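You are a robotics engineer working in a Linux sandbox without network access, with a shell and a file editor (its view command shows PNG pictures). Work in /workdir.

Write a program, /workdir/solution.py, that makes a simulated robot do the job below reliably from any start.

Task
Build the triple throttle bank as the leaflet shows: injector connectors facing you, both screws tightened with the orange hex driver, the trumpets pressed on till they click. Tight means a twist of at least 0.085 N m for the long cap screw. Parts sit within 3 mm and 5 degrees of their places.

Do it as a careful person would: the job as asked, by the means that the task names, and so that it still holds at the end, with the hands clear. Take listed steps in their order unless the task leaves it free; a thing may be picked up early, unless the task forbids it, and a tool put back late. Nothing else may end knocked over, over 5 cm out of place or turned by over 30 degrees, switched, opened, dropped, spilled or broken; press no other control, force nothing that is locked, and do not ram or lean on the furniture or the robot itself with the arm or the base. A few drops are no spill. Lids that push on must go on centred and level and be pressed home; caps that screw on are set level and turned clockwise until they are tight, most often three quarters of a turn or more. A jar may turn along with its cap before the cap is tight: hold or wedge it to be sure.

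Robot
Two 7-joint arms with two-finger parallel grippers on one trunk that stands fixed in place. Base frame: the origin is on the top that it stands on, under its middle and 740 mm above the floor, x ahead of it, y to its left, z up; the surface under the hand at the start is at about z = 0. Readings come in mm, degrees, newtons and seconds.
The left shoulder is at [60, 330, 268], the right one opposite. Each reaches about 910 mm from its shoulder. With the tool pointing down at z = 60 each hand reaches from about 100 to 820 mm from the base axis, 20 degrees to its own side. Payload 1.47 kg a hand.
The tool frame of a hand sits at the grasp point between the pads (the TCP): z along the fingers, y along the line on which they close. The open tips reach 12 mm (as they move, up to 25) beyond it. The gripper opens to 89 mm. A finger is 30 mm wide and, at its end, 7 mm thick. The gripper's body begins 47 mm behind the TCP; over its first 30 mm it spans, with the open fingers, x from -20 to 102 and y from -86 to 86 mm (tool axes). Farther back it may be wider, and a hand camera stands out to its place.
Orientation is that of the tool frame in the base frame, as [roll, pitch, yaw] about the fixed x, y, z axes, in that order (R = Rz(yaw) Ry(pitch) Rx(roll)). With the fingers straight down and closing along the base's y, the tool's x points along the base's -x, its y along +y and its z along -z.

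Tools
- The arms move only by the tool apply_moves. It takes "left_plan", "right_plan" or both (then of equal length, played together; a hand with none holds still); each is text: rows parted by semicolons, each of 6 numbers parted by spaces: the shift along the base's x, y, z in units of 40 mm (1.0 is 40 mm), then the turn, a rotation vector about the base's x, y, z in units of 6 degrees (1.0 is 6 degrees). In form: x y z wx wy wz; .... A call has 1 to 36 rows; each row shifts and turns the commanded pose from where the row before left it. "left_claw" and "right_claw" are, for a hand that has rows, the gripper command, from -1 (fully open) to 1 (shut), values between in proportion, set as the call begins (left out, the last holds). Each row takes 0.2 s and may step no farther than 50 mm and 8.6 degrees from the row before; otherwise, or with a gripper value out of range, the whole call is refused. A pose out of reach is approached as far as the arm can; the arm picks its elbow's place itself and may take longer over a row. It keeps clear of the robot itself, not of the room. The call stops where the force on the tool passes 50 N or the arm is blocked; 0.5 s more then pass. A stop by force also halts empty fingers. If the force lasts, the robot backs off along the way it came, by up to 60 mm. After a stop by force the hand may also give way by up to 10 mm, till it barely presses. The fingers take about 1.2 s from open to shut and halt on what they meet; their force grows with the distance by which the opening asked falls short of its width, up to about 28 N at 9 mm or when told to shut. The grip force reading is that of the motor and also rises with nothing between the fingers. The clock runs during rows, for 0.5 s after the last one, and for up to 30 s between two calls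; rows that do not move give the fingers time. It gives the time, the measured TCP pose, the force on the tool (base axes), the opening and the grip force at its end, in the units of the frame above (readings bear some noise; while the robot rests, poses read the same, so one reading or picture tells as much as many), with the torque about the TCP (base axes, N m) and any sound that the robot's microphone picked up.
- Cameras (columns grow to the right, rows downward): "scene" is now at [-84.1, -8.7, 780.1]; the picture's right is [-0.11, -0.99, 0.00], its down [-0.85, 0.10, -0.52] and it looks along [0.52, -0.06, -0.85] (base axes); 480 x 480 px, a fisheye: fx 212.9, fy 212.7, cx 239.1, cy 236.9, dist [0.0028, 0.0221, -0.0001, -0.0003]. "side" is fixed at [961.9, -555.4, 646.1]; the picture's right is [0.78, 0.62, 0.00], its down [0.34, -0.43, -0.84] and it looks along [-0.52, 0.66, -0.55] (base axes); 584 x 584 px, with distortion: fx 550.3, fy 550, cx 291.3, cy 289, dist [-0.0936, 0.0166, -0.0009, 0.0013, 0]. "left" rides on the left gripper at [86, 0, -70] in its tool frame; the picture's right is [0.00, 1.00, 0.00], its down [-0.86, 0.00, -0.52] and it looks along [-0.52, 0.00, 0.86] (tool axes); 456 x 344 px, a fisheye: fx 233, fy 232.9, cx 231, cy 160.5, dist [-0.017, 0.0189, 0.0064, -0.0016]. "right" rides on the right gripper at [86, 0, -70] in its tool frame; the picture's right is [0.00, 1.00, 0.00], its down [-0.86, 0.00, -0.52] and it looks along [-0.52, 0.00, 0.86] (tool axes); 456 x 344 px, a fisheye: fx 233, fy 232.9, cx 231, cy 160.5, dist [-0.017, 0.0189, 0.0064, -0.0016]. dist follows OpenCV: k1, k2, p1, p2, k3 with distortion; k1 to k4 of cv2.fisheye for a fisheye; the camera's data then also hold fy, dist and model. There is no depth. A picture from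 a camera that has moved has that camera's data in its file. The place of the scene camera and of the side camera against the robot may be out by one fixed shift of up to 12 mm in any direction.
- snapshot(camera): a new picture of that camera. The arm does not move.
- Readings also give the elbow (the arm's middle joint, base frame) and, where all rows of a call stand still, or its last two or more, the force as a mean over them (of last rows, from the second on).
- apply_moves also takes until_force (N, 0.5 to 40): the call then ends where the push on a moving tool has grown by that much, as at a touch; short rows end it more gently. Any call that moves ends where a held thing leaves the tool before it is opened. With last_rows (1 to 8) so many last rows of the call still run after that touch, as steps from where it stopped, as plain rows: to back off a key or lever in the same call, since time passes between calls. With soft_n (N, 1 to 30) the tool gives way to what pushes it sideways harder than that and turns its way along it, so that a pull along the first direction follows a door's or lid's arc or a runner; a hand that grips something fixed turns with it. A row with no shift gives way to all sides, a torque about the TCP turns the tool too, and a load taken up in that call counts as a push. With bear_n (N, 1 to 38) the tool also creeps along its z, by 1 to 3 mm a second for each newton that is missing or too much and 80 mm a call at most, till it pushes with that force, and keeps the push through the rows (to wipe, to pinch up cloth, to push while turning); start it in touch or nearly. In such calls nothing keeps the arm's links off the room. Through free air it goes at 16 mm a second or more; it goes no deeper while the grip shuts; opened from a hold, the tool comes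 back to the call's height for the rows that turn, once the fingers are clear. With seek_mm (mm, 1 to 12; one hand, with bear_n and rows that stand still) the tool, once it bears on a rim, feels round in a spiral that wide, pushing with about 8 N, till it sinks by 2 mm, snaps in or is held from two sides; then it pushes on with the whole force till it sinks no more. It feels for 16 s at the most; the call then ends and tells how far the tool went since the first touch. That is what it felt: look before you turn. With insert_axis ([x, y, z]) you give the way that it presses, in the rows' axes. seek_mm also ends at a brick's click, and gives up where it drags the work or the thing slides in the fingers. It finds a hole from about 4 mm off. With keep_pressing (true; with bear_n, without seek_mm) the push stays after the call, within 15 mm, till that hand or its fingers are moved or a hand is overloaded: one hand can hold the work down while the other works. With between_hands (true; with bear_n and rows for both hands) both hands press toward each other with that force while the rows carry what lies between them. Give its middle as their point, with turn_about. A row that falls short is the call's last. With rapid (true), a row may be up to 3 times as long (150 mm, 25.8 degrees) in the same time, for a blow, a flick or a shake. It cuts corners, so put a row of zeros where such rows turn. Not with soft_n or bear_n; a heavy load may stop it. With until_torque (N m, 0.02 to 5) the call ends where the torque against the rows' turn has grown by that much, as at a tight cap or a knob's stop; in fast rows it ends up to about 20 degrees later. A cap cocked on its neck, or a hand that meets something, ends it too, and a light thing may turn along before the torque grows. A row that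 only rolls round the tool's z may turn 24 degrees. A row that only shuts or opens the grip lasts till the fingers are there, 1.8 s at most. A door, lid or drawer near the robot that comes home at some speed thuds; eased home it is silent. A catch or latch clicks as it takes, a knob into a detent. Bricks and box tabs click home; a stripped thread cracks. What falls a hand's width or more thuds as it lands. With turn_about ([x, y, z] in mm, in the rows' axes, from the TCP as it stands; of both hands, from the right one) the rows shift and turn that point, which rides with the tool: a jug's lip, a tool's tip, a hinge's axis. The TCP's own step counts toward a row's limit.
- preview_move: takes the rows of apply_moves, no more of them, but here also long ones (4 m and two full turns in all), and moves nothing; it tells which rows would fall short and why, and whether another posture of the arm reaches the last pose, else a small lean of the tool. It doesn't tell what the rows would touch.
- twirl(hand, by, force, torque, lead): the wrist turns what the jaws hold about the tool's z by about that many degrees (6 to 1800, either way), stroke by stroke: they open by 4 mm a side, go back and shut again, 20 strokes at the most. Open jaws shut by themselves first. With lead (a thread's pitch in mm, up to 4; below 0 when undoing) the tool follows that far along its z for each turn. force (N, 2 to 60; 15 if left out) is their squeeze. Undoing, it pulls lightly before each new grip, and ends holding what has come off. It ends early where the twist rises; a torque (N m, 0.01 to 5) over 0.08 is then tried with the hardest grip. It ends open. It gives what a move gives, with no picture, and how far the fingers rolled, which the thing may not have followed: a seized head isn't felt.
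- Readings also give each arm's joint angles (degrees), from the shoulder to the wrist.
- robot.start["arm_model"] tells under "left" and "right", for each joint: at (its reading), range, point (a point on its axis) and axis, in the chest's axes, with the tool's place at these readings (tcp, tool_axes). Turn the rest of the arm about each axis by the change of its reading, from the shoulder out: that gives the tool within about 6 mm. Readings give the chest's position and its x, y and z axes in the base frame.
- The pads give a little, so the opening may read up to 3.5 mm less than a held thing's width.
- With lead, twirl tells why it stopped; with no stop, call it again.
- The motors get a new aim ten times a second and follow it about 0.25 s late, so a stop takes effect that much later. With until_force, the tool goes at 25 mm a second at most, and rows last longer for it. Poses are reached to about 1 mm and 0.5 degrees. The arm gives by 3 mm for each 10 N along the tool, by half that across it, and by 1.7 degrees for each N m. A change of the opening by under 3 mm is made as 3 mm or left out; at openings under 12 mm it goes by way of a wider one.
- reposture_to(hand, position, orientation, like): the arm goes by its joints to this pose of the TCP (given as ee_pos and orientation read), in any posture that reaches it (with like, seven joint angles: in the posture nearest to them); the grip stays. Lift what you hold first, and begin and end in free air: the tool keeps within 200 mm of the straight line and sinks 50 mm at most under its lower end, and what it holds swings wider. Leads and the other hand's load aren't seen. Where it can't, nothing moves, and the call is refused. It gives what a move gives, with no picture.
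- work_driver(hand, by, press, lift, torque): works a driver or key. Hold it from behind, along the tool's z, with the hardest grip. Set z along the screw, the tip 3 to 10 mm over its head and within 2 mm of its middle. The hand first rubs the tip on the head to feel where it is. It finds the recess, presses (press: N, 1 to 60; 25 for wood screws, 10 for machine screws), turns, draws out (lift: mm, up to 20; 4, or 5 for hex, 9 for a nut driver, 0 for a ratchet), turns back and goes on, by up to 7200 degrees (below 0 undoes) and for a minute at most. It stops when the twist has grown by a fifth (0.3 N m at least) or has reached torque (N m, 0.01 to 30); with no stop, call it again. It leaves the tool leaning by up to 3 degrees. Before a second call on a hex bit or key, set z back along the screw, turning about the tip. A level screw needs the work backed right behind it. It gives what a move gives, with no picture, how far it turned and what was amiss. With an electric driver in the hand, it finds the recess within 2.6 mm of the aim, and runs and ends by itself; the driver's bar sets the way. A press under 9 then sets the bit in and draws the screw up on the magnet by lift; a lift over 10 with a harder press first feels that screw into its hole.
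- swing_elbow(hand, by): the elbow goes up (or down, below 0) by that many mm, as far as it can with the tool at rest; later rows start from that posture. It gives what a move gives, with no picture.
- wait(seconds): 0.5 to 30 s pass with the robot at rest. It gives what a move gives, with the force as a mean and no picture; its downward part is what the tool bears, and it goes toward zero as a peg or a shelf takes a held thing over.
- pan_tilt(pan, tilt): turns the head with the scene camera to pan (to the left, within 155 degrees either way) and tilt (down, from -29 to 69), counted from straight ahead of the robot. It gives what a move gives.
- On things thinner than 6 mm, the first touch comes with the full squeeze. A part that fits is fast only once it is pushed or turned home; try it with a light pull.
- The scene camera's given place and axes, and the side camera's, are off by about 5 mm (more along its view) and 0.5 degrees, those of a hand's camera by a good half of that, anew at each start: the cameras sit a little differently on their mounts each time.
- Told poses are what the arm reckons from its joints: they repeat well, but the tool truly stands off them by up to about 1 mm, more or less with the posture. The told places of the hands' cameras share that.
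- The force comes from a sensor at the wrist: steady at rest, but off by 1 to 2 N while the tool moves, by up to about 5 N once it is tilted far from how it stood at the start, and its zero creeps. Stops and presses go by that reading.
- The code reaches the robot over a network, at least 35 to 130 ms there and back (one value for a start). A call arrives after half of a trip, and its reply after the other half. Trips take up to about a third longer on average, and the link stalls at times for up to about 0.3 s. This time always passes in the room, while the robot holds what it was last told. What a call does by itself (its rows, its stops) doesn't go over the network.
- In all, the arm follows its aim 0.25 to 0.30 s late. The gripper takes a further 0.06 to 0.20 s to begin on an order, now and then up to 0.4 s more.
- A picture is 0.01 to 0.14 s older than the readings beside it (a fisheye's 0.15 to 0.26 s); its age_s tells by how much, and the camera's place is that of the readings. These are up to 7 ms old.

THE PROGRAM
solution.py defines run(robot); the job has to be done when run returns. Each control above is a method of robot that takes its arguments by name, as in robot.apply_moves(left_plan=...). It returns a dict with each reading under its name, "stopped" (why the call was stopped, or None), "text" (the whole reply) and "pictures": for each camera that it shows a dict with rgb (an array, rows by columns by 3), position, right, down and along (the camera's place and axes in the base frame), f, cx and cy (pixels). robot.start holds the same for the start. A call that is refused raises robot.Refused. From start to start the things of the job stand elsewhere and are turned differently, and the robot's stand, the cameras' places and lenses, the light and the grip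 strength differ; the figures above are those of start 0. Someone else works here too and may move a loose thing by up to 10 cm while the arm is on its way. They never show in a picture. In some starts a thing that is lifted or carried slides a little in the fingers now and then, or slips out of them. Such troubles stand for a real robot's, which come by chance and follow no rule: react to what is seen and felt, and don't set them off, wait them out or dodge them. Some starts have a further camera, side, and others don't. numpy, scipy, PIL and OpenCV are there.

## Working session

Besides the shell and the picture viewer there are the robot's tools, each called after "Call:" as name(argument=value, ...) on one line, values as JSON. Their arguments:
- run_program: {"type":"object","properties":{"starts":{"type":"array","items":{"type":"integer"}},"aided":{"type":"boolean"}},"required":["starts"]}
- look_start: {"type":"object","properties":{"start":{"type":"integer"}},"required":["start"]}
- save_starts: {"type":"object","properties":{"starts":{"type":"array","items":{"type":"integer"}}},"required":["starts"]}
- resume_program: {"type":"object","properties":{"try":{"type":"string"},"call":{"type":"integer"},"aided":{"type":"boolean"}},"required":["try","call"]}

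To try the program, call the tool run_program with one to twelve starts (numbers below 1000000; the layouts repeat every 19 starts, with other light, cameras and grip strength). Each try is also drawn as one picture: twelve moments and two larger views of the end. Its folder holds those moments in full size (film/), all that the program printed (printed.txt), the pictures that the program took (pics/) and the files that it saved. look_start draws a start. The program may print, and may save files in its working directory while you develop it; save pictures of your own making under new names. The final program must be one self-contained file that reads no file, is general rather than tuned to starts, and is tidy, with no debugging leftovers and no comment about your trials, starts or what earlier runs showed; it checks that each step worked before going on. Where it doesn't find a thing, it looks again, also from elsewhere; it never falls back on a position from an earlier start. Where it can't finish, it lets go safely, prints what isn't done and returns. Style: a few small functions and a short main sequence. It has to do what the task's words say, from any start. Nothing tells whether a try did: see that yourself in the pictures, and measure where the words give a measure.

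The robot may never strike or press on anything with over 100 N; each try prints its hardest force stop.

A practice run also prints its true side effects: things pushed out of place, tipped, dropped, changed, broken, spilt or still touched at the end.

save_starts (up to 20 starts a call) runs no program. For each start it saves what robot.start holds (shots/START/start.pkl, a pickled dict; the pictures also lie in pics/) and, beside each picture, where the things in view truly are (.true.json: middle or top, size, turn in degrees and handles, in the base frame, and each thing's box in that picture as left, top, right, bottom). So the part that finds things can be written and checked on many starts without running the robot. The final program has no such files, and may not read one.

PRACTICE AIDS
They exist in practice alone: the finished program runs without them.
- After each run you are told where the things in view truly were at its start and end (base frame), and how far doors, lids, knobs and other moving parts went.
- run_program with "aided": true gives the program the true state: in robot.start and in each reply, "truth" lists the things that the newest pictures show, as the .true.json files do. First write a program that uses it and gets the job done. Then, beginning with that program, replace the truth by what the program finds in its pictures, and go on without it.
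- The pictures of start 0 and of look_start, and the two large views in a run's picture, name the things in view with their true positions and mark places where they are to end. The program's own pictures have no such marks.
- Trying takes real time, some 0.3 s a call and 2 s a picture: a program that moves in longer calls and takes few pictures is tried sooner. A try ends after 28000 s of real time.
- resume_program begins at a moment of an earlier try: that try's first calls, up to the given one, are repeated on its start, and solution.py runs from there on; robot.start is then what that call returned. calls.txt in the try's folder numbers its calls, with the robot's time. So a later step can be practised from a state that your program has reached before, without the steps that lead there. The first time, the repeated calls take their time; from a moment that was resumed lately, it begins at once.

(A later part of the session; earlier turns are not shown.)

```bash
cd /workdir && cat src/c_*.py src/d_*.py
```

```text
# ---------------------------------------------------------------- pictures

class View:
    """A hand camera's picture, white-balanced on the bench top."""

    def __init__(self, picture, arm):
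        self.arm, self.tool = arm, arm.tool
        self.focal = np.array([picture["f"], picture["fy"]])
        self.centre = np.array([picture["cx"], picture["cy"]])
        self.bend = np.r_[picture["dist"][::-1], 1]
        self.told = pose(*picture["position"])
        axes = np.array([picture[k] for k in ("right", "down", "along")], float).T
        self.told[:3, :3] = Rotation.from_matrix(axes).as_matrix()
        rgb = cv2.GaussianBlur(picture["rgb"].astype(np.float32), (0, 0), 0.7)
        r, g, b = np.moveaxis(rgb, 2, 0)
        bench = (b > 1.3 * r) & (g > 1.15 * r) & (b < 1.55 * g) & (g > 25)
        self.rgb = rgb * np.float32(BENCH_RGB / np.median(rgb[bench], 0)) if bench.any() else rgb
        level = np.log(self.rgb + 6)
        self.tint = level[..., ::2] - level[..., 1:2]
        rows, columns = np.indices(r.shape)
        lens = np.hypot(columns - self.centre[0], rows - self.centre[1]) < 1.05 * self.focal[0]
        hand = self.draw([block(*b) for b in finger_boxes(arm.width)], self.tool)
        self.clear = cv2.erode(np.uint8(lens & ~hand & (rows < 0.85 * len(r))), np.ones((5, 5)),
                               borderValue=0) > 0

    @property
    def eye(self):
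        return self.told @ self.arm.lens_fix

    def project(self, points):
        p = apply(inv(self.eye), points)
        r = np.hypot(p[..., 0], p[..., 1]) + 1e-9
        angle = np.arctan2(r, p[..., 2])
        scale = angle * np.polyval(self.bend, np.minimum(angle, 1.3) ** 2) / r
        return p[..., :2] * scale[..., None] * self.focal + self.centre

    def on_level(self, pixel, z):
        """Where the ray through a pixel meets the height z."""
        d = (pixel - self.centre) / self.focal
        angle = r = norm(d) + 1e-9
        for _ in range(6):
            angle = r / np.polyval(self.bend, angle ** 2)
        ray = self.eye[:3, :3] @ np.r_[np.sin(angle) * d / r, np.cos(angle)]
        return place(self.eye) + ray * (z - self.eye[2, 3]) / min(ray[2], -1e-3)

    def mask(self, colour):
        low, high = COLOURS[colour][1:]
        return (cv2.inRange(self.tint, low, high) > 0) & self.clear

    def channel(self, colour):
        return self.rgb @ np.float32(COLOURS[colour][0])

    def draw(self, solids, T):
        canvas = np.zeros(self.rgb.shape[:2], np.uint8)
        for solid in solids:
            corners = np.int32(self.project(apply(T, solid)) * 8)
            cv2.fillConvexPoly(canvas, cv2.convexHull(corners), 1, shift=3)
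        return canvas > 0

    def without(self, parts):
        """The view with those parts masked out."""
        view = copy(self)
        for part in parts:
            view.clear = view.clear & ~self.draw(part.kind.pieces, part.pose)
        return view

    def outline(self, solids, T, front=()):
        """The border of what shows of convex solids behind others, as pairs of points in their frame."""
        edges = []
        for solid, shows in [(s, True) for s in solids] + [(s, False) for s in front]:
            corners = np.float32(self.project(apply(T, solid)))
            order = cv2.convexHull(corners, clockwise=shows, returnPoints=False)[:, 0]
            for i, j in zip(order, np.roll(order, -1)):
                run = np.linspace(solid[i], solid[j], 2 + int(norm(corners[i] - corners[j]) / 3))
                edges += zip(run, run[1:])
        edges, shown = np.array(edges), self.draw(solids, T) & ~self.draw(front, T)
        pixel, outward = self.edge_pixels(apply(T, edges))
        return edges[sample(shown, pixel - 2 * outward) > 0.5 + sample(shown, pixel + 2.5 * outward)]

    def edge_pixels(self, edges):
        """Each edge's middle in the picture and the way to its darker side."""
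        along = self.project(edges[:, 1]) - self.project(edges[:, 0])
        along /= norm(along, axis=1, keepdims=True) + 1e-9
        return self.project(edges.mean(1)), along[:, ::-1] * [-1, 1]


def sample(image, pixels):
    pixels = np.float32(pixels)
    flat = pixels.ndim == 2
    values = cv2.remap(np.float32(image), pixels[None] if flat else pixels, None, cv2.INTER_LINEAR)
    return values[0] if flat else values


def nearest_edges(image, pixel, outward, reach):
    """How far outward the picture falls most steeply, and how steeply."""
    steps = np.arange(-reach - 1, reach + 1.01, 0.5)
    profile = sample(image, pixel[:, None] + steps[:, None] * outward[:, None])
    slope, steps = profile[:, :-2] - profile[:, 2:], steps[2:-2]
    before, here, after = slope[:, :-2], slope[:, 1:-1], slope[:, 2:]
    peaks = np.where((here >= before) & (here > after), np.maximum(here, 0), 0)
    best = np.arange(len(pixel)), (peaks * np.exp(-0.5 * (steps / reach) ** 2)).argmax(1)
    fine = 0.25 * (before - after)[best] / np.minimum((before - 2 * here + after)[best], -1e-6)
    return steps[best[1]] + np.clip(fine, -0.5, 0.5), peaks[best]


def fit(views, edges_of, colour, T, freedom, axes=None, reach=6, lens=0):
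    """Moves the pose T till its edges lie on those in the pictures.

    freedom is the spread allowed in each shift and turn about axes; with lens, the camera's
    mount is fitted too. Returns the pose and the share of edges that were found.
    """
    axes = pose(*place(T)) if axes is None else axes
    spread = np.r_[freedom, np.multiply(lens, [4, 4, 4, 1, 1, 1]), 0.3] + 1e-5
    images, total = [view.channel(colour) for view in views], np.zeros(13)
    for reach in np.round(2 * np.geomspace(reach, 2, 7)) / 2:
        rows = []
        for view, image in zip(views, images):
            edges = apply(T, edges_of(view, T))
            if len(edges) == 0:
                continue
            pixel, outward = view.edge_pixels(edges)
            points = edges.mean(1)
            pull = np.stack([((view.project(points + e) - pixel) * outward).sum(1) * 10
                             for e in 0.1 * np.eye(3)], 1)
            own, camera = (np.c_[pull @ F[:3, :3],
                                 np.radians(np.cross(points - place(F), pull) @ F[:3, :3])]
                           for F in (axes, view.eye))
            offset, strength = nearest_edges(image, pixel, outward, reach)
            table = np.c_[own, -camera, np.ones(len(own)), offset - total[12], strength]
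            rows += list(table[sample(view.clear, pixel) > 0.9])
        if len(rows) < 8:
            return T, 0.0
        rows = np.array(rows)
        J, offset, strength = rows[:, :13], rows[:, 13], rows[:, 14]
        strength = np.clip(strength / max(2, 0.6 * np.percentile(strength, 75)), 0, 1)
        weight = 3 * strength / (1 + (offset / (0.4 * reach)) ** 2) ** 2
        step = np.linalg.solve(J.T @ (J * weight[:, None]) + np.diag(spread ** -2),
                               J.T @ (weight * offset) - total / spread ** 2)
        total += step
        T = axes @ pose(*step[:6]) @ inv(axes) @ T
        if lens:
            views[0].arm.lens_fix = views[0].arm.lens_fix @ pose(*step[6:12])
    return T, np.mean((strength > 0.4) & (abs(offset) < 1.2))


def overlap(a, b):
    return np.count_nonzero(a & b) / max(1, np.count_nonzero(a | b))


def centroid(mask):
    m = cv2.moments(np.uint8(mask), True)
    return np.array([m["m10"], m["m01"]]) / max(1, m["m00"])


def blobs(view, colour):
    """The patches of a colour, with their holes filled."""
    mask = cv2.morphologyEx(np.uint8(view.mask(colour)), cv2.MORPH_CLOSE, np.ones((3, 3)))
    for contour in cv2.findContours(mask, cv2.RETR_EXTERNAL, cv2.CHAIN_APPROX_SIMPLE)[0]:
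        if cv2.contourArea(contour) > 25:
            yield cv2.drawContours(np.zeros_like(mask), [contour], 0, 1, -1) > 0


def recognise(view, kind, blob):
    """How well a part at rest covers a patch, and in which pose it does so best."""
    def scored(T):
        return overlap(blob, view.draw(kind.solids, T) & view.clear), T

    found, middle, pixel = [(0, None)], np.vstack(kind.solids).mean(0), centroid(blob)
    for T in kind.rests:
        z = apply(T, middle)[2]
        seen = view.on_level(pixel, z)
        T = pose(*(seen - apply(T, middle))) @ T
        drawn = view.draw(kind.solids, T)
        if 0.4 < np.count_nonzero(blob) / max(1, np.count_nonzero(drawn)) < 1.8:
            found.append(scored(pose(*(seen - view.on_level(centroid(drawn), z))) @ T))
    best = highest(found)
    for step in (8, 8, 4, 4, 2, 2, 1) if best[0] > 0.4 else ():
        for x, y, turn in step * np.eye(3)[:3 - kind.round]:
            best = highest([best, scored(best[1] @ pose(x, y, rz=turn / 2)),
                            scored(best[1] @ pose(-x, -y, rz=-turn / 2))])
    return best


def fit_part(views, part, freedom=None, **options):
    """A part moved onto its edges in the pictures; its score is the share of them found."""
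    kind = part.kind
    freedom = (4, 4, 0, 0, 0, 0 if kind.round else 8) if freedom is None else freedom
    return Part(kind, *fit(views, kind.sure_edges, kind.colour, part.pose, freedom, **options))


# ---------------------------------------------------------------- finding things on the bench

CELL = 2.0
GRID = np.stack(np.meshgrid(np.arange(100, 700, CELL), np.arange(-660, 660, CELL), indexing="ij"), -1)


def flatten(view, image, z):
    """A picture laid out on the grid at the height z."""
    return sample(image * view.clear, view.project(np.dstack([GRID, np.full(GRID.shape[:2], z)])))


def best_pose(layers, headings):
    """The place and heading at which the spots of all layers score highest."""
    best = (-np.inf, None)
    for a in headings:
        score = sum(np.roll(image, -np.rint(apply(pose(rz=a), [*spot, 0])[:2] / CELL).astype(int), (0, 1))
                    for image, spots in layers for spot in spots)
        at = np.unravel_index(score.argmax(), score.shape)
        best = max(best, (score[at], pose(*GRID[at], rz=a)), key=lambda b: b[0])
    return best


def ring_response(flat, rings):
    """How strongly the grid shows rings of (radius, weight) round each cell."""
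    distance = CELL * np.hypot(*np.mgrid[-14:15, -14:15])
    bands = [(abs(distance - r) < 1.6, weight) for r, weight in rings]
    return cv2.filter2D(flat, -1, sum(weight * band / band.sum() for band, weight in bands))


def fit_body(views, T, freedom=(9, 9, 0, 0, 0, 3), **options):
    return fit(views, lambda view, T: BODY_EDGES, "grey", T, freedom, **options)


def find_body(views):
    """The throttle body, known by the bright rims of its bores, seats and posts."""
    found = []
    for view in views:
        grey, layers = view.channel("grey") * view.mask("grey"), []
        for z, r, spots in ((83.5, 18.6, BORES), (49, 14, SEATS), (66, 9.5, POSTS)):
            response = ring_response(flatten(view, grey, z), ((r, 1), (r - 6, -0.5), (r + 6, -0.5)))
            layers.append((np.minimum(cv2.dilate(response, np.ones((2, 2))), 40), spots))
        score, T = best_pose(layers, range(0, 360, 3))
        found.append((score, *fit_body([view], T, reach=3)))
    score, T, share = max(found, key=lambda f: f[0] * f[2])
    return T if share > 0.45 else None


def find_leaflet(views, bare):
    """The leaflet, known by its white front edge and the bare bench round it."""
    white = sum(flatten(view, view.mask("grey") & (view.channel("grey") > 110), 0) for view in views)
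    inside = np.float32(np.minimum(white, 1) - 2 * bare)
    front, side = np.linspace(-204, 204, 14), np.linspace(-20, 90, 4)
    layers = [(inside, [(91, y) for y in front] + list(product(side, (-205, 205)))),
              (np.float32(bare), [(101, y) for y in front] + list(product(side, (-215, 215))))]
    layers = [(cv2.blur(image, (4, 4)), spots) for image, spots in layers]
    rough = heading(best_pose(layers, range(-60, 61, 4))[1])
    score, T = best_pose(layers, rough + np.arange(-3, 3.1))
    return T if score > 22 else None


def on_bench(view, blob):
    """Whether a patch is wholly in view and borders on the bare bench."""
    near = (cv2.dilate(np.uint8(blob), np.ones((13, 13))) > 0) & ~blob
    return view.clear[near].mean() > 0.9 and view.mask("bench")[near].mean() > 0.2


def find_screws(views, spots):
    """The screws among the spots: from every side a head shows a dark recess in a bright ring."""
    def shade(view, r):
        return sample(view.channel("grey"), view.project(spots[:, None] + circle(r, 0, n=8))).mean(1) + 9

    contrast, screws = np.min([np.log(shade(view, 4) / shade(view, 1.2)) for view in views], 0), []
    while contrast.max() > 0.25:
        head = spots[contrast.argmax()]
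        contrast[norm(spots - head, axis=1) < 12] = 0
        screws.append(fit_part(views, Part(SCREW, pose(*head) @ pose(z=-SCREW.height)), (1, 1, 0, 0, 0, 0), reach=3))
    return [screw for screw in screws if screw.score > 0.4]
```

```bash
cd /workdir && cat src/e_*.py src/f_*.py
```

```text
# ---------------------------------------------------------------- the arms

CAMERA_MOUNT = np.array([86.2, 0, -70])
ELBOW_LIMIT = -88  # a sign hangs behind the robot


def down(x, y, z, yaw=0, lean=0):
    """A tool pose with the fingers down; with lean they point away from the camera's side."""
    return pose(x, y, z, rz=yaw) @ pose(rx=180) @ pose(ry=-lean)


def raised(T, by):
    return pose(z=by) @ T


def gap_to_boxes(points, boxes):
    low, high = np.transpose(boxes, (2, 0, 1))[:, :, None]
    beyond = np.maximum(low - points, points - high)
    return (norm(np.maximum(beyond, 0), axis=2) + np.minimum(beyond.max(2), 0)).min(initial=99)


def gap_to_rod(points, a, b, radius):
    along = np.clip((points - a) @ (b - a) / ((b - a) @ (b - a)), 0, 1)
    return norm(points - a - along[:, None] * (b - a), axis=1).min(initial=999) - radius


class Arm:
    def __init__(self, cell, name):
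        self.cell, self.name, self.side = cell, name, 1 if name == "left" else -1
        model, chest = cell.reply["arm_model"][name], pose(*cell.reply["chest position"])
        chest[:3, :3] = np.transpose(cell.reply["chest axes"])
        self.angles0, self.tool0 = np.array(model["at"]), chest @ pose(*model["tcp"])
        self.tool0[:3, :3] = chest[:3, :3] @ np.transpose(model["tool_axes"])
        self.points0 = apply(chest, model["point"])
        self.axes0 = model["axis"] @ chest[:3, :3].T / norm(model["axis"], axis=1, keepdims=True)
        self.lens_fix, self.offsets = np.eye(4), []
        self.body = self.held = self.taken_from = None

    def read(self, what):
        return np.array(self.cell.reply[f"{self.name}_{what}"], float)

    @property
    def width(self):
        return float(self.read("width"))

    @property
    def tool(self):
        """The tool's pose, in the frame of the camera's readings."""
        T = pose(*(self.read("ee_pos") - np.mean(self.offsets or [0], 0)))
        T[:3, :3] = Rotation.from_euler("xyz", self.read("orientation"), degrees=True).as_matrix()
        return T

    @property
    def load(self):
        """The box round the held part, in tool axes."""
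        if self.held is None:
            return []
        points = apply(self.held.pose, self.held.kind.corners)
        return [np.c_[points.min(0), points.max(0)]]

    @property
    def carried(self):
        """The held part, in the base frame."""
        return self.held._replace(pose=self.tool @ self.held.pose)

    def azimuth(self, T):
        x, y, _ = place(T) - self.points0[1]
        return np.degrees(np.arctan2(y, x))

    def joints(self, angles):
        """The tool's pose and each joint's point and axis."""
        T, points, axes = np.eye(4), [], []
        for point, axis, angle in zip(self.points0, self.axes0, angles - self.angles0):
            points.append(apply(T, point))
            axes.append(T[:3, :3] @ axis)
            turn = pose(0, 0, 0, *axis * angle)
            turn[:3, 3] = point - apply(turn, point)
            T = T @ turn
        return T @ self.tool0, np.array(points), np.array(axes)

    def solve(self, tool, first):
        """The joint angles for a tool pose with the first joint given, if there are any."""
        inward = -self.side * self.azimuth(tool)
        q = np.array([first, 0, inward - first, 125, 0, 55, inward + self.side * heading(tool)])
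        for _ in range(25):
            T, points, axes = self.joints(q)
            error = np.r_[(place(tool) - place(T)) / 5, turn_between(T, tool)]
            if abs(error).max() < 0.03:
                q = wrap(q)
                return q if (abs(q) < (120, 65, 110, 172, 90, 140, 162)).all() else None
            J = np.c_[np.radians(np.cross(axes, place(T) - points)) / 5, axes][1:].T
            step = np.linalg.solve(J.T @ J + 1e-3 * np.eye(6), J.T @ error)
            q[1:] += step * min(1, 25 / abs(step).max())
        return None

    def hand_room(self, tool, width=None):
        """The gap to the things on the bench, of the hand as it is or of the bare hand at an opening."""
        points = apply(inv(tool), self.cell.obstacles)
        points = points[norm(points, axis=1) < 220]
        return gap_to_boxes(points, hand_boxes(width) if width else hand_boxes(self.width) + self.load)

    def link_room(self, angles):
        """The gap between the arm's links and the tall things round it."""
        tool, p, a = self.joints(angles)
        housing = p[1] - 78 * self.side * a[1]
        rods = [(p[1], housing, 52), (housing, housing + 0.4 * (p[2] - housing), 52),
                (p[1], p[2], 52), (p[3], p[4], 56), (p[4] - 45 * a[5], p[4] + 45 * a[5], 48),
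                (p[4], apply(tool, (0, 0, -240)), 48), (*apply(tool, [(0, 0, -150), (0, 0, -260)]), 46)]
        tall = self.cell.obstacles[self.cell.obstacles[:, 2] > 110]
        behind = p[3, 0] - 60 * abs(a[3, 0]) - ELBOW_LIMIT
        return min(behind, *(gap_to_rod(tall, *rod) for rod in rods))

    def posture(self, tool):
        """The usual joint angles for a tool pose, or others that leave the links more room."""
        least = 55 if self.held and self.held.kind is DRIVER else 30  # driving swings the shoulder inward
        usual, best = max(least, -0.6 * self.side * self.azimuth(tool)), (0, None)
        for first in usual + np.array([0, 15, -15, 30, -30, 50, -50]):
            q = self.solve(tool, first)
            if q is not None:
                best = max(best, (self.link_room(q), q), key=lambda b: b[0])
            if best[0] > 15:
                break
        return best[1]

    def way_room(self, way):
        """The least gap on a way by the joints, its two ends apart."""
        stops = np.vstack([np.linspace(a, b, 3 + int(abs(b - a).max() / 3))
                           for a, b in zip(way, way[1:])])
        tools = [self.joints(q)[0] for q in stops]
        low = 55 + max([box[2][1] for box in self.load], default=25)
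        gaps = [min(self.hand_room(T), self.link_room(q) + 5, T[2, 3] - low) for T, q in zip(tools, stops)]
        for end in (0, -1):
            gaps[:] = [max(g, 20) if g > min(gaps[end], 8) - 1 and norm(place(T) - place(tools[end])) < 40
                       else g for g, T in zip(gaps, tools)]
        return min(gaps)

    def routes(self, goal):
        yield [goal]
        for z in (150, 200, 260, 340):
            start, end = ([raised(T, z - T[2, 3])] * int(z > T[2, 3] + 10) for T in (self.tool, goal))
            yield start + end + [goal]
            yield start + [down(420, 330 * self.side, z)] + end + [goal]

    def travel(self, goal):
        """Goes to a pose by the first route that is well clear of everything."""
        best = (2, None, None)
        for route in self.routes(goal):
            way = [self.read("joint angles"), *map(self.posture, route)]
            if all(q is not None for q in way):
                best = max(best, (self.way_room(way), route, way[1:]), key=lambda b: b[0])
            if best[0] > 17:
                break
        if best[1] is None:
            raise Trouble(f"the {self.name} hand has no free way to {place(goal).round()}")
        for T, q in zip(*best[1:]):
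            angles = Rotation.from_matrix(T[:3, :3]).as_euler("xyz", degrees=True)
            if self.cell.call("reposture_to", hand=self.name, position=place(T).tolist(),
                              orientation=angles.tolist(), like=q.tolist()):
                raise Trouble(self.cell.reply["stopped"])

    def move(self, goal, step=30, **options):
        """Goes straight to a pose; tells why it stopped, if it did."""
        shift, turn = place(goal) - place(self.tool), turn_between(self.tool, goal)
        turn[abs(turn) < 0.3] = 0
        rows = min(36, 1 + int(max(norm(shift) / step, norm(turn) / 8)))
        row = " ".join(f"{v:.5f}" for v in np.r_[shift / 40, turn / 6] / rows)
        return self.cell.call("apply_moves", **{f"{self.name}_plan": ";".join([row] * rows)}, **options)

    def settle(self, goal):
        """Goes gently to a pose and makes up for what it falls short by."""
        for share in (1, 0.7, 0.5, 0.4, 0.4):
            error = place(goal) - place(self.tool)
            if norm(error * (1, 1, 0.3)) < 0.45 and norm(turn_between(self.tool, goal)) < 0.6:
                return
            if self.move(pose(*(share - 1) * error) @ goal, 5, until_force=8):
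                raise Trouble(f"the {self.name} hand met something")

    def lower(self, by, force, step=2):
        """Goes down till it pushes with that force; tells whether it did."""
        return bool(self.move(raised(self.tool, -by), step, until_force=force))

    def push(self, force):
        """Pushes straight down and eases off; the aim leans toward the shoulder, as the arm gives outward."""
        way = apply(pose(rz=self.azimuth(self.tool)), (-0.35, 0, -1)) / 1.55
        self.lower(10, 3, 1)
        self.move(pose(*way * (force + 6)) @ self.tool, 1.2, until_force=force - 2)
        self.move(pose(*way * -self.read("contact_force")[2]) @ self.tool, 3)

    def rise(self, by, step=15):
        goal = raised(self.tool, by)
        if "left the tool" in str(self.move(goal, step)):
            self.move(goal, step)

    def grip(self, width):
        claw = float(np.clip(1 - width / 44.5, -1, 1))
        self.cell.call("apply_moves", **{f"{self.name}_plan": "0 0 0 0 0 0", f"{self.name}_claw": claw})

    def look(self):
        self.cell.call("wait", seconds=0.5)
        picture = self.cell.robot.snapshot(camera=self.name)["pictures"][self.name]
        self.offsets.append(self.read("ee_pos") + self.tool[:3, :3] @ CAMERA_MOUNT - picture["position"])
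        return View(picture, self)

    def view_pose(self, point, yaw, distance, lean=0):
        """The tool pose from which the camera sees a point from nearly above."""
        T = down(0, 0, 0, yaw, lean)
        return pose(*(point - apply(T, CAMERA_MOUNT + distance * np.array([-0.3, 0, 0.95])))) @ T

    def park(self):
        goal = down(420, 470 * self.side, 320)
        if norm(place(goal) - place(self.tool)) > 10:
            self.travel(goal)


# ---------------------------------------------------------------- what is known of the bench

Fixture = namedtuple("Fixture", "pose size")
LOOSE = (RAIL, TRUMPET, DRIVER, INJECTOR, SEAL, SPACER)
SURVEY = [(400, 420), (560, 420), (560, 100), (400, 100)]
SECOND_SURVEY = [(480, 260), (480, -60), (580, -60), (480, 560), (320, 380)]
SCREW_BLOCK = 105  # the length of the block that the screws stand in


def sheet(xs, ys, z, spacing=8):
    return block(*(np.linspace(a, b, 2 + int((b - a) / spacing)) for a, b in (xs, ys)), [z])


BODY_TOP = np.vstack([sheet((-85, 47), (-150, 150), 12), sheet((-74, -26), (-134, 134), 84)]
                     + [circle(16.6, 49, *at) for at in SEATS] + [circle(11.6, 66, *at) for at in POSTS]
                     + [sheet((-26, x), (y - 4, y + 4), 58) for x, y in POSTS])
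WHEEL = [block((-75, -25), (-130, -108), (25, 75))]
LEAFLET_FACE = np.vstack([sheet((-96, 96), (-214, 214), 4, 12),
                          apply(pose(99, ry=60), sheet((-306, 0), (-216, 216), 0, 9))])


def within(T, points, half_x, half_y):
    local = apply(inv(T), points)
    return (abs(local[..., 0]) < half_x) & (abs(local[..., 1]) < half_y)


class Cell:
    """The robot and its picture of the bench."""

    def __init__(self, robot):
        self.robot, self.reply = robot, robot.start
        self.arms = [Arm(self, "right"), Arm(self, "left")]
        self.arm, self.body, self.leaflet, self.sounds = None, None, None, ""
        self.parts, self.built, self.fixtures, self.tried = [], [], [], []
        self.bare = np.zeros(GRID.shape[:2], bool)
        self.update_obstacles()

    def call(self, control, **arguments):
        try:
            self.reply = getattr(self.robot, control)(**arguments)
        except self.robot.Refused as refusal:
            raise Trouble(str(refusal)) from None
        self.sounds += str(self.reply.get("heard") or "")
        return self.reply["stopped"]

    def arm_for(self, T):
        """The arm on the side of a pose, with the other one out of its way."""
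        self.arm, other = self.arms[::-1] if T[1, 3] > 0 else self.arms
        other.park()
        return self.arm

    def update_obstacles(self, without=None):
        clouds = [apply(p.pose, p.kind.corners) for p in self.parts + self.built if p is not without]
        clouds += [apply(f.pose, sheet(*np.outer(f.size, (-0.5, 0.5)), 32)) for f in self.fixtures]
        clouds += [apply(T, cloud) for T, cloud in ((self.body, BODY_TOP), (self.leaflet, LEAFLET_FACE))
                   if T is not None]
        self.obstacles = np.vstack(clouds + [np.empty((0, 3))])

    def forget(self, part):
        self.parts = [p for p in self.parts if p is not part]
        self.update_obstacles()

    def renew(self, old, new):
        self.parts.append(new)
        self.forget(old)
        return new

    def add(self, part):
        self.built.append(part)
        self.update_obstacles()

    def find(self, kind):
        """The loose part of a kind that was seen best; it is searched for if none is known."""
        for _ in self.searches(kind):
            found = [(p.score, p) for p in self.parts if p.kind is kind]
            if found:
                return highest(found)[1]
        raise Trouble(f"no {kind.name} was found")

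    def searches(self, kind):
        """Looks for a kind of part from one place after another."""
        yield
        if kind is SCREW:
            for fixture in sorted(self.fixtures, key=lambda f: abs(max(f.size) - SCREW_BLOCK)):
                yield self.scan_for_screws(fixture)
        for x, y in SURVEY + SECOND_SURVEY:
            for arm in self.arms:
                yield self.note(self.sweep(self.arm_for(pose(y=arm.side)), [(x, y)])[0])

    def scan_for_screws(self, fixture):
        arm, views = self.arm_for(fixture.pose), []
        arm.grip(89)
        for yaw in (-60, 0, 60):
            try:
                arm.travel(down(*place(fixture.pose)[:2], 120, yaw))
                views.append(arm.look())
            except Trouble:
                continue
        if len(views) > 1:
            spots = sheet(*np.outer(fixture.size, (-0.5, 0.5)), SCREW.height + 4, 0.8)
            self.parts += find_screws(views, apply(fixture.pose, spots))
            self.update_obstacles()

    def free_spot(self, arm):
        """The place in easy reach that lies farthest from everything."""
        spots = block(range(400, 590, 15), arm.side * np.arange(120, 560, 15), [0])
        return highest((norm(self.obstacles[:, :2] - s[:2], axis=1).min(), s) for s in spots)[1]

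    def taken(self, points, margin):
        """Which points lie under the body or the leaflet."""
        return (within(self.body @ pose(-19), points, 66 + margin, 150 + margin)
                | within(self.leaflet, points, 96 + margin, 210 + margin))

    def note(self, view):
        """Brings the list of loose parts up to date with a picture."""
        bench = view.mask("bench")
        drawn = [view.draw(p.kind.solids, p.pose) for p in self.parts]
        self.parts = [p for p, d in zip(self.parts, drawn) if d.sum() < 30 or bench[d].mean() < 0.75]
        for kind in LOOSE:
            mounted = view.draw(WHEEL * (kind is SPACER), self.body)
            for part in self.built:
                mounted |= view.draw(part.kind.solids * (part.kind.colour == kind.colour), part.pose)
            for blob in blobs(view, kind.colour):
                if mounted[blob].mean() > 0.3 or not on_bench(view, blob):
                    continue
                score, T = recognise(view, kind, blob)
                if score < 0.55 or self.taken(place(T), -3) or (abs(place(T))[:2] > (680, 640)).any():
                    continue
                rivals = [p for p in self.parts if p.kind.colour == kind.colour and
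                          norm((apply(p.pose, p.kind.corners) - place(T))[:, :2], axis=1).min() < 18
                          or p.kind is kind and norm(place(p.pose) - place(T)) < 30]
                score -= norm(place(view.eye) - place(T)) / 1000
                if all(p.kind is kind and p.score < score or kind is RAIL is not p.kind for p in rivals):
                    self.parts = [p for p in self.parts if not any(p is r for r in rivals)]
                    self.parts.append(Part(kind, T, score))
        self.update_obstacles()

    def find_fixtures(self):
        """Whatever else stands on the bench, as boxes."""
        points = np.dstack([GRID, np.zeros(GRID.shape[:2])])
        covered = np.uint8(~self.bare & ~self.taken(points, 8))
        for part in self.parts:
            if part.kind is not DRIVER:
                cells = (apply(part.pose, part.kind.corners)[:, :2] - GRID[0, 0]) / CELL
                cv2.fillConvexPoly(covered, cv2.convexHull(np.int32(cells[:, ::-1])), 0)
        covered = cv2.morphologyEx(covered, cv2.MORPH_OPEN, np.ones((9, 9)))
        self.fixtures = []
        for contour in cv2.findContours(covered, cv2.RETR_EXTERNAL, cv2.CHAIN_APPROX_SIMPLE)[0]:
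            middle, size, angle = cv2.minAreaRect(np.float32(GRID[0, 0] + CELL * contour[:, 0, ::-1]))
            if 25 < min(size) and max(size) < 250 and 250 < middle[0] < 640:
                self.fixtures.append(Fixture(pose(*middle, rz=angle), np.array(size)))
        self.update_obstacles()

    def sweep(self, arm, spots):
        views = []
        for x, y in spots:
            arm.travel(down(x, y * arm.side, 300))
            views.append(arm.look())
        return views

    def map_bench(self, views):
        self.bare = np.max([flatten(view, view.mask("bench"), 0) for view in views], 0) > 0.5
        self.leaflet = find_leaflet(views, self.bare)
        self.update_obstacles()

    def calibrate(self, arm, body):
        """Fits the camera's mount, and the body as this arm sees it, from several sides."""
        views = []
        for y, yaw, distance in ((-90, 0, 125), (0, -70, 170), (0, 0, 210), (0, 70, 170), (90, 0, 125)):
            arm.travel(arm.view_pose(apply(body, (-15, y, 70)), yaw, distance))
            views.append(arm.look())
        for reach in (8, 3):
            body, share = fit_body(views, body, reach=reach, lens=1)
        if share < 0.6:
            raise Trouble("the throttle body is not seen clearly")
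        arm.body = self.body = body

    def survey(self):
        """Each hand looks over its side of the bench and is calibrated on the body."""
        views = []
        self.arms[1].park()
        for arm in self.arms:
            own = self.sweep(arm, SURVEY)
            body = find_body(own)
            if body is None:
                own += self.sweep(arm, SECOND_SURVEY[:3])
                body = find_body(own)
            if body is None:
                raise Trouble("the throttle body was not found")
            views += own
            self.body = body
            self.map_bench(views)
            self.calibrate(arm, body)
            arm.park()
        self.map_bench(views)
        if self.leaflet is None:
            raise Trouble("the leaflet was not found, so the arms cannot keep clear of it")
        for view in views:
            self.note(view)
        self.find_fixtures()
```

```bash
cd /workdir && cat src/g_*.py
```

```text
# ---------------------------------------------------------------- taking and setting down

CLEAR_HEIGHT = 85  # finger tips at this height pass over all loose parts but the driver
TAKE_GAP, RELEASE_GAP = 12, 9  # how much wider than a part the fingers open
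PECKS = [(0, 0)] + [p[:2] for r, n in ((0.8, 6), (1.6, 10), (2.5, 14)) for p in circle(r, 0, n=n)]


def roomiest(arm, options, width):
    """Of (cost, tool pose) options, one that the arm reaches with room round the hand."""
    rooms = [min(arm.hand_room(T, width), 10) for _, T in options]
    for room, (cost, T) in sorted(zip(rooms, options), key=lambda o: o[1][0] - o[0]):
        if room > 1 and all(arm.posture(raised(T, z)) is not None for z in (0, 80)):
            return T
    return None


def grasp(arm, part, yaws, leans):
    """The best tool pose for taking a part, in the part's frame; one that has failed comes last."""
    grip, options = part.kind.grip, []
    for yaw, lean, shift in product(yaws, leans, grip.shifts):
        T = down(0, 0, 0, heading(part.pose) + yaw, lean)
        pad = (shift + 8 * np.sign(lean), 0, reach_of_tips(grip.width))
        T = pose(*(apply(part.pose, (0, 0, grip.tips)) - apply(T, pad))) @ T
        failed = any(norm(place(T) - place(old)) < 20 and norm(turn_between(T, old)) < 25
                     for old in arm.cell.tried)
        awkward = abs(wrap(heading(T) - arm.azimuth(T))) / 40 + abs(wrap(yaw)) / 60
        if abs(pad[0]) < 10 or part.kind is RAIL:
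            options.append((awkward + abs(lean) / 4 + abs(shift) ** 0.5 + 20 * failed, T))
    arm.cell.update_obstacles(without=part)
    tool = roomiest(arm, options, grip.width + TAKE_GAP)
    arm.cell.update_obstacles()
    return None if tool is None else inv(part.pose) @ tool


def plan_grasp(arm, part):
    """A grasp for a part, and whether the part can be mounted from it."""
    hold = grasp(arm, part, part.kind.grip.yaws, [0])
    if hold is not None:
        return hold, True
    yaws = part.kind.grip.yaws if part.kind in (RAIL, DRIVER) else ANY_YAW
    hold = grasp(arm, part, yaws, [0, 10, 20, 30, -15])
    if hold is None:
        raise Trouble(f"the {part.kind.name} at {place(part.pose)[:2].round()} cannot be reached")
    return hold, False


def above(part, hold, by):
    """The tool pose of a grasp, raised till the finger tips are that far over the part."""
    return raised(part.pose @ hold, part.kind.height - part.kind.grip.tips + by)


def sight(arm, part):
    """Looks for a part where it was last seen; gives it as it is now, or None."""
    hold, _ = plan_grasp(arm, part)
    poses = [above(part, hold, z) for z in (130, 100, 70)]
    arm.travel(next((T for T in poses if arm.posture(T) is not None), poses[-1]))
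    view = arm.look()
    if part.kind is SCREW:
        return part
    arm.cell.forget(part)
    arm.cell.note(view)
    near = [p for p in arm.cell.parts if p.kind is part.kind and norm(place(p.pose) - place(part.pose)) < 40]
    return arm.cell.renew(near[0], fit_part([view], near[0])) if near else None


def close_in(arm, part, hold):
    """Brings the open hand over a part, looking as it comes; gives the part, or None if it is gone."""
    arm.grip(part.kind.grip.width + TAKE_GAP)
    for go, by in ((arm.travel, max(30, CLEAR_HEIGHT - part.kind.height)), (arm.settle, 10)):
        go(above(part, hold, by))
        view = arm.look()
        seen = fit_part([view], part, reach=5)
        if seen.score < 0.4:
            arm.cell.forget(part)
            arm.cell.note(view)
            return None
        part = arm.cell.renew(part, seen)
    return part


def take(arm, part, hold):
    """Grips a part, notes how it sits in the hand and lifts it."""
    grip = part.kind.grip
    arm.cell.tried.append(part.pose @ hold)
    arm.settle(above(part, hold, 10))
    arm.settle(part.pose @ hold)
    arm.grip(grip.squeeze)
    if abs(arm.width - grip.width) > 3:
        arm.grip(grip.width + TAKE_GAP)
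        raise Trouble(f"the {part.kind.name} was missed")
    arm.cell.tried.pop()
    arm.cell.forget(part)
    arm.taken_from = fit_part([arm.look()], part, reach=4).pose
    arm.held = Part(part.kind, inv(arm.tool) @ arm.taken_from)
    arm.rise(10, 4)
    arm.rise(70)


def check_hold(arm):
    """Looks whether the held part is still there, and allows for any sliding; gives the picture."""
    view, (kind, T, _) = arm.look(), arm.carried
    shows = view.mask(kind.colour)[view.draw(kind.solids, T)].mean()
    if arm.width < kind.grip.width - 3 or kind is SEAL and shows < 0.2:
        arm.held = None
        raise Trouble(f"the {kind.name} slipped out of the fingers")
    pads = view.tool @ pose(*apply(arm.held.pose, (0, 0, kind.grip.tips + 6)))
    seen, share = fit([view], kind.edges, kind.colour, T, (0.3, 0.3, 6, 0, 6 * kind.tall, 0), pads, 12)
    if share > 0.5 and norm(place(seen) - place(T)) > 2.2:
        arm.held = Part(kind, inv(view.tool) @ seen)
    return view


def feel_in(arm, tool, depth, spare, force=6):
    """Lowers the held part into a hole, trying round about, till it is within spare of the tool pose."""
    hover = depth + 4
    for shift in PECKS:
        arm.settle(raised(pose(*shift) @ tool, hover))
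        arm.lower(hover + 2, force, 1.5)
        short = arm.tool[2, 3] - tool[2, 3]
        if short < spare:
            return
        hover = max(depth, short) + 3
        arm.rise(hover - short, 5)
    raise Trouble(f"the {arm.held.kind.name} does not go in")


def let_go(arm, lift):
    """Opens the hand and lifts it clear; gives the part as it was left."""
    part = arm.carried
    arm.grip(part.kind.grip.width + RELEASE_GAP)
    arm.held = None
    arm.rise(lift, 10)
    return part


def standing_place(arm):
    """A pose for the held part on a free spot of the bench, from where it is easy to take."""
    spot = arm.cell.free_spot(arm)
    options = [(abs(yaw) / 20, pose(*spot, rz=yaw) @ inv(arm.held.pose)) for yaw in ANY_YAW]
    tool = roomiest(arm, [(cost + abs(heading(T)) / 30, T) for cost, T in options], arm.width + TAKE_GAP)
    if tool is None:
        raise Trouble(f"there is no room to set the {arm.held.kind.name} down")
    return tool @ arm.held.pose


def put_back(arm):
    """Stands the held part in the holder that it came from, or else on the bench."""
    sunk = arm.held.kind.sunk
    goal = arm.taken_from if sunk else standing_place(arm)
    arm.travel(raised(goal @ inv(arm.held.pose), 80))
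    check_hold(arm)
    tool = goal @ inv(arm.held.pose)
    if sunk:
        feel_in(arm, tool, sunk, 5)
    elif not arm.move(raised(tool, 12), 5, until_force=5):
        arm.lower(17, 4, 1)
    arm.cell.parts.append(let_go(arm, CLEAR_HEIGHT)._replace(pose=goal))
    arm.cell.update_obstacles()


def fetch(cell, kind):
    """Gets a part of a kind into a hand, held so that it can be mounted; gives the arm."""
    for _ in range(8):
        part = cell.find(kind)
        arm = cell.arm_for(part.pose)
        if part := sight(arm, part):
            hold, final = plan_grasp(arm, part)
            if part := close_in(arm, part, hold):
                take(arm, part, hold)
                if final:
                    return arm
                put_back(arm)
    raise Trouble(f"no {kind.name} could be picked up")
```

```bash
cd /workdir && cat src/h_*.py
```

```text
# ---------------------------------------------------------------- the leaflet's steps

TWIST = 0.17  # N m, twice what the screws need


def body_seen(arm, view):
    """The body's pose as the arm sees it in its present posture."""
    view = view.without(arm.cell.built + ([arm.carried] if arm.held else []))
    body, share = fit_body([view], arm.body, (1.5, 1.5, 0, 0, 0, 0.3), reach=4)
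    return body if share > 0.3 else arm.body


def offer(arm, home, depth):
    """Holds the part over its place on the body; gives the tool pose that would bring it home."""
    kind = arm.held.kind
    yaws = [0] if kind in (INJECTOR, RAIL) else ANY_YAW
    tools = [arm.body @ home @ pose(rz=yaw) @ inv(arm.held.pose) for yaw in yaws]
    tool = roomiest(arm, [(abs(heading(T)) / 30, T) for T in tools], kind.grip.width + RELEASE_GAP)
    if tool is None:
        raise Trouble(f"there is no room to mount the {kind.name}")
    goal = inv(arm.body) @ tool @ arm.held.pose
    arm.travel(raised(tool, depth + 40))
    arm.move(raised(tool, depth + 18), 5, until_force=8)
    view = check_hold(arm)
    return body_seen(arm, view) @ goal @ inv(arm.held.pose)


def reach_for(cell, tips, width):
    """Brings the tips of the empty hand, at an opening, to a point on the body; gives the arm."""
    arm, local = cell.arm, raised(down(*tips), reach_of_tips(width))
    arm.grip(width)
    arm.travel(raised(arm.body @ local, 50))
    tool = body_seen(arm, arm.look()) @ local
    arm.settle(raised(tool, 20))
    arm.settle(tool)
    return arm


def seen_at(arm, kind, home):
    """Looks at a part in its place on the body; gives its pose against that place."""
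    view = arm.look()
    place_seen = body_seen(arm, view) @ home
    view = view.without([p for p in arm.cell.built if p.kind is RAIL and kind is INJECTOR])
    seen = fit_part([view], Part(kind, place_seen), (0.7, 0.7, 3, 0, 0, 0 if kind.round else 9), reach=5)
    if seen.score < 0.3:
        raise Trouble(f"the {kind.name} is not in its place")
    return inv(place_seen) @ seen.pose


def fit_loosely(cell, kind, home, depth, spare=5):
    """Mounts a part as far as it sinks into its place by itself."""
    arm = fetch(cell, kind)
    feel_in(arm, offer(arm, home, depth), depth, spare)
    let_go(arm, 40)
    seen_at(arm, kind, home)
    cell.add(Part(kind, arm.body @ home))


def fit_seal(cell, at):
    fit_loosely(cell, SEAL, pose(*at, 47), 3, 7)


def press_seal(cell, at):
    """Pushes a seal home in the full grip, since finger tips would sink into the rubber."""
    arm = reach_for(cell, (*at, 53.5), 31)
    arm.grip(0)
    arm.push(28)
    arm.grip(31)
    arm.rise(40)
    if norm(place(seen_at(arm, SEAL, pose(*at, 45)))) > 2.5:
        raise Trouble("the seal does not go home")


def fit_injector(cell, at):
    fit_loosely(cell, INJECTOR, pose(*at, 35), 22)


def fit_spacer(cell, at):
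    fit_loosely(cell, SPACER, pose(*at, 60), 6, 2.4)


def fit_rail(cell, at):
    fit_loosely(cell, RAIL, pose(*at, 90), 13)


def fit_screw(cell, at):
    fit_loosely(cell, SCREW, pose(*at, 56.5), 38.5)


def drive(arm):
    """Works the driver till it stops; tells whether its tip is then where a screwed-down head has it."""
    for _ in range(8):
        stopped = arm.cell.call("work_driver", hand=arm.name, by=3600, press=10, lift=5, torque=TWIST - 0.03)
        tip = place(arm.carried.pose)
        if stopped:
            return 93 < tip[2] < 100
        upright = down(0, 0, 0, heading(arm.tool))
        arm.move(pose(*(tip - place(upright @ arm.held.pose))) @ upright)
    return False


def twist(arm):
    """Turns the driver on by small steps till the wrist feels the wanted twist; gives the twist."""
    arm.rise(-2)
    for _ in range(8):
        arm.move(arm.tool @ pose(rz=3))
        felt = arm.read("wrist_torque")[2]
        if felt > TWIST:
            break
    arm.move(arm.tool @ pose(rz=-2))
    return felt


def tighten(cell, at):
    arm = next((a for a in cell.arms if a.held), None) or fetch(cell, DRIVER)
    tool = offer(arm, pose(*at, 107.5), 0)
    if slant(arm.held.pose) > 2.5:
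        raise Trouble("the driver has slid askew in the fingers")
    arm.settle(raised(tool, 4))
    tight = drive(arm) and twist(arm) > TWIST
    arm.rise(15, 3)
    arm.rise(35)
    if not tight:
        raise Trouble("the screw is not tight")


def return_driver(cell, _):
    for arm in cell.arms:
        if arm.held:
            put_back(arm)


def face_connector(cell, at):
    """Sets an injector's connector straight between the fingers."""
    arm = reach_for(cell, (at[0] + 29, at[1], 73), 26)
    arm.grip(10)
    pinched = 12 < arm.width < 14.5
    arm.grip(26)
    arm.rise(60)
    if not pinched or abs(heading(seen_at(arm, INJECTOR, pose(*at, 35)))) > 7:
        raise Trouble("the connector does not face the front")


def fit_trumpet(cell, at):
    cell.sounds = ""
    fit_loosely(cell, TRUMPET, pose(*at, 76), 7.5, 2.5)


def press_trumpet(cell, at):
    """Presses on a trumpet's rim with the finger tips till it clicks."""
    arm = reach_for(cell, (*at, 126), 37)
    for force in (24, 32, 40):
        if "snap" not in cell.sounds:
            arm.push(force)
    arm.rise(30)
    if "snap" not in cell.sounds:
        raise Trouble("the trumpet did not click")
    seen_at(arm, TRUMPET, pose(*at, 75))


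# ---------------------------------------------------------------- the job

STEPS = [("looking over the bench", [None], [lambda cell, _: cell.survey()]),
         ("the seals", SEATS, [fit_seal, press_seal]),
         ("the injectors", SEATS, [fit_injector]),
         ("the spacers", POSTS, [fit_spacer]),
         ("the rail", [(0, 0)], [fit_rail]),
         ("putting the screws in", POSTS, [fit_screw]),
         ("tightening the screws", POSTS, [tighten]),
         ("putting the driver back", [None], [return_driver]),
         ("setting the connectors straight", SEATS, [face_connector]),
         ("the trumpets", BORES, [fit_trumpet, press_trumpet])]


def recover(cell, _=None):
    """Lifts the hands clear and puts back what they hold."""
    for arm in cell.arms:
        if arm.tool[2, 3] < 260:
            arm.rise(60, 10)
        if arm.held:
            put_back(arm)


def withdraw(cell, _):
    recover(cell)
    for arm in cell.arms:
        arm.park()


def persist(cell, step, at, tries=6):
    """Does a step, starting it afresh after any trouble; tells whether it worked."""
    for attempt in range(tries):
        try:
            if attempt:
                recover(cell)
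            step(cell, at)
            return True
        except Trouble as trouble:
            print(f"Trouble: {trouble}.")
    return False


def run(robot):
    cell = Cell(robot)
    for done, (_, places, steps) in enumerate(STEPS):
        if not all(persist(cell, step, at) for at in places for step in steps):
            print("Not done:", ", ".join(words for words, *_ in STEPS[done:]))
            break
    persist(cell, withdraw, None)
```

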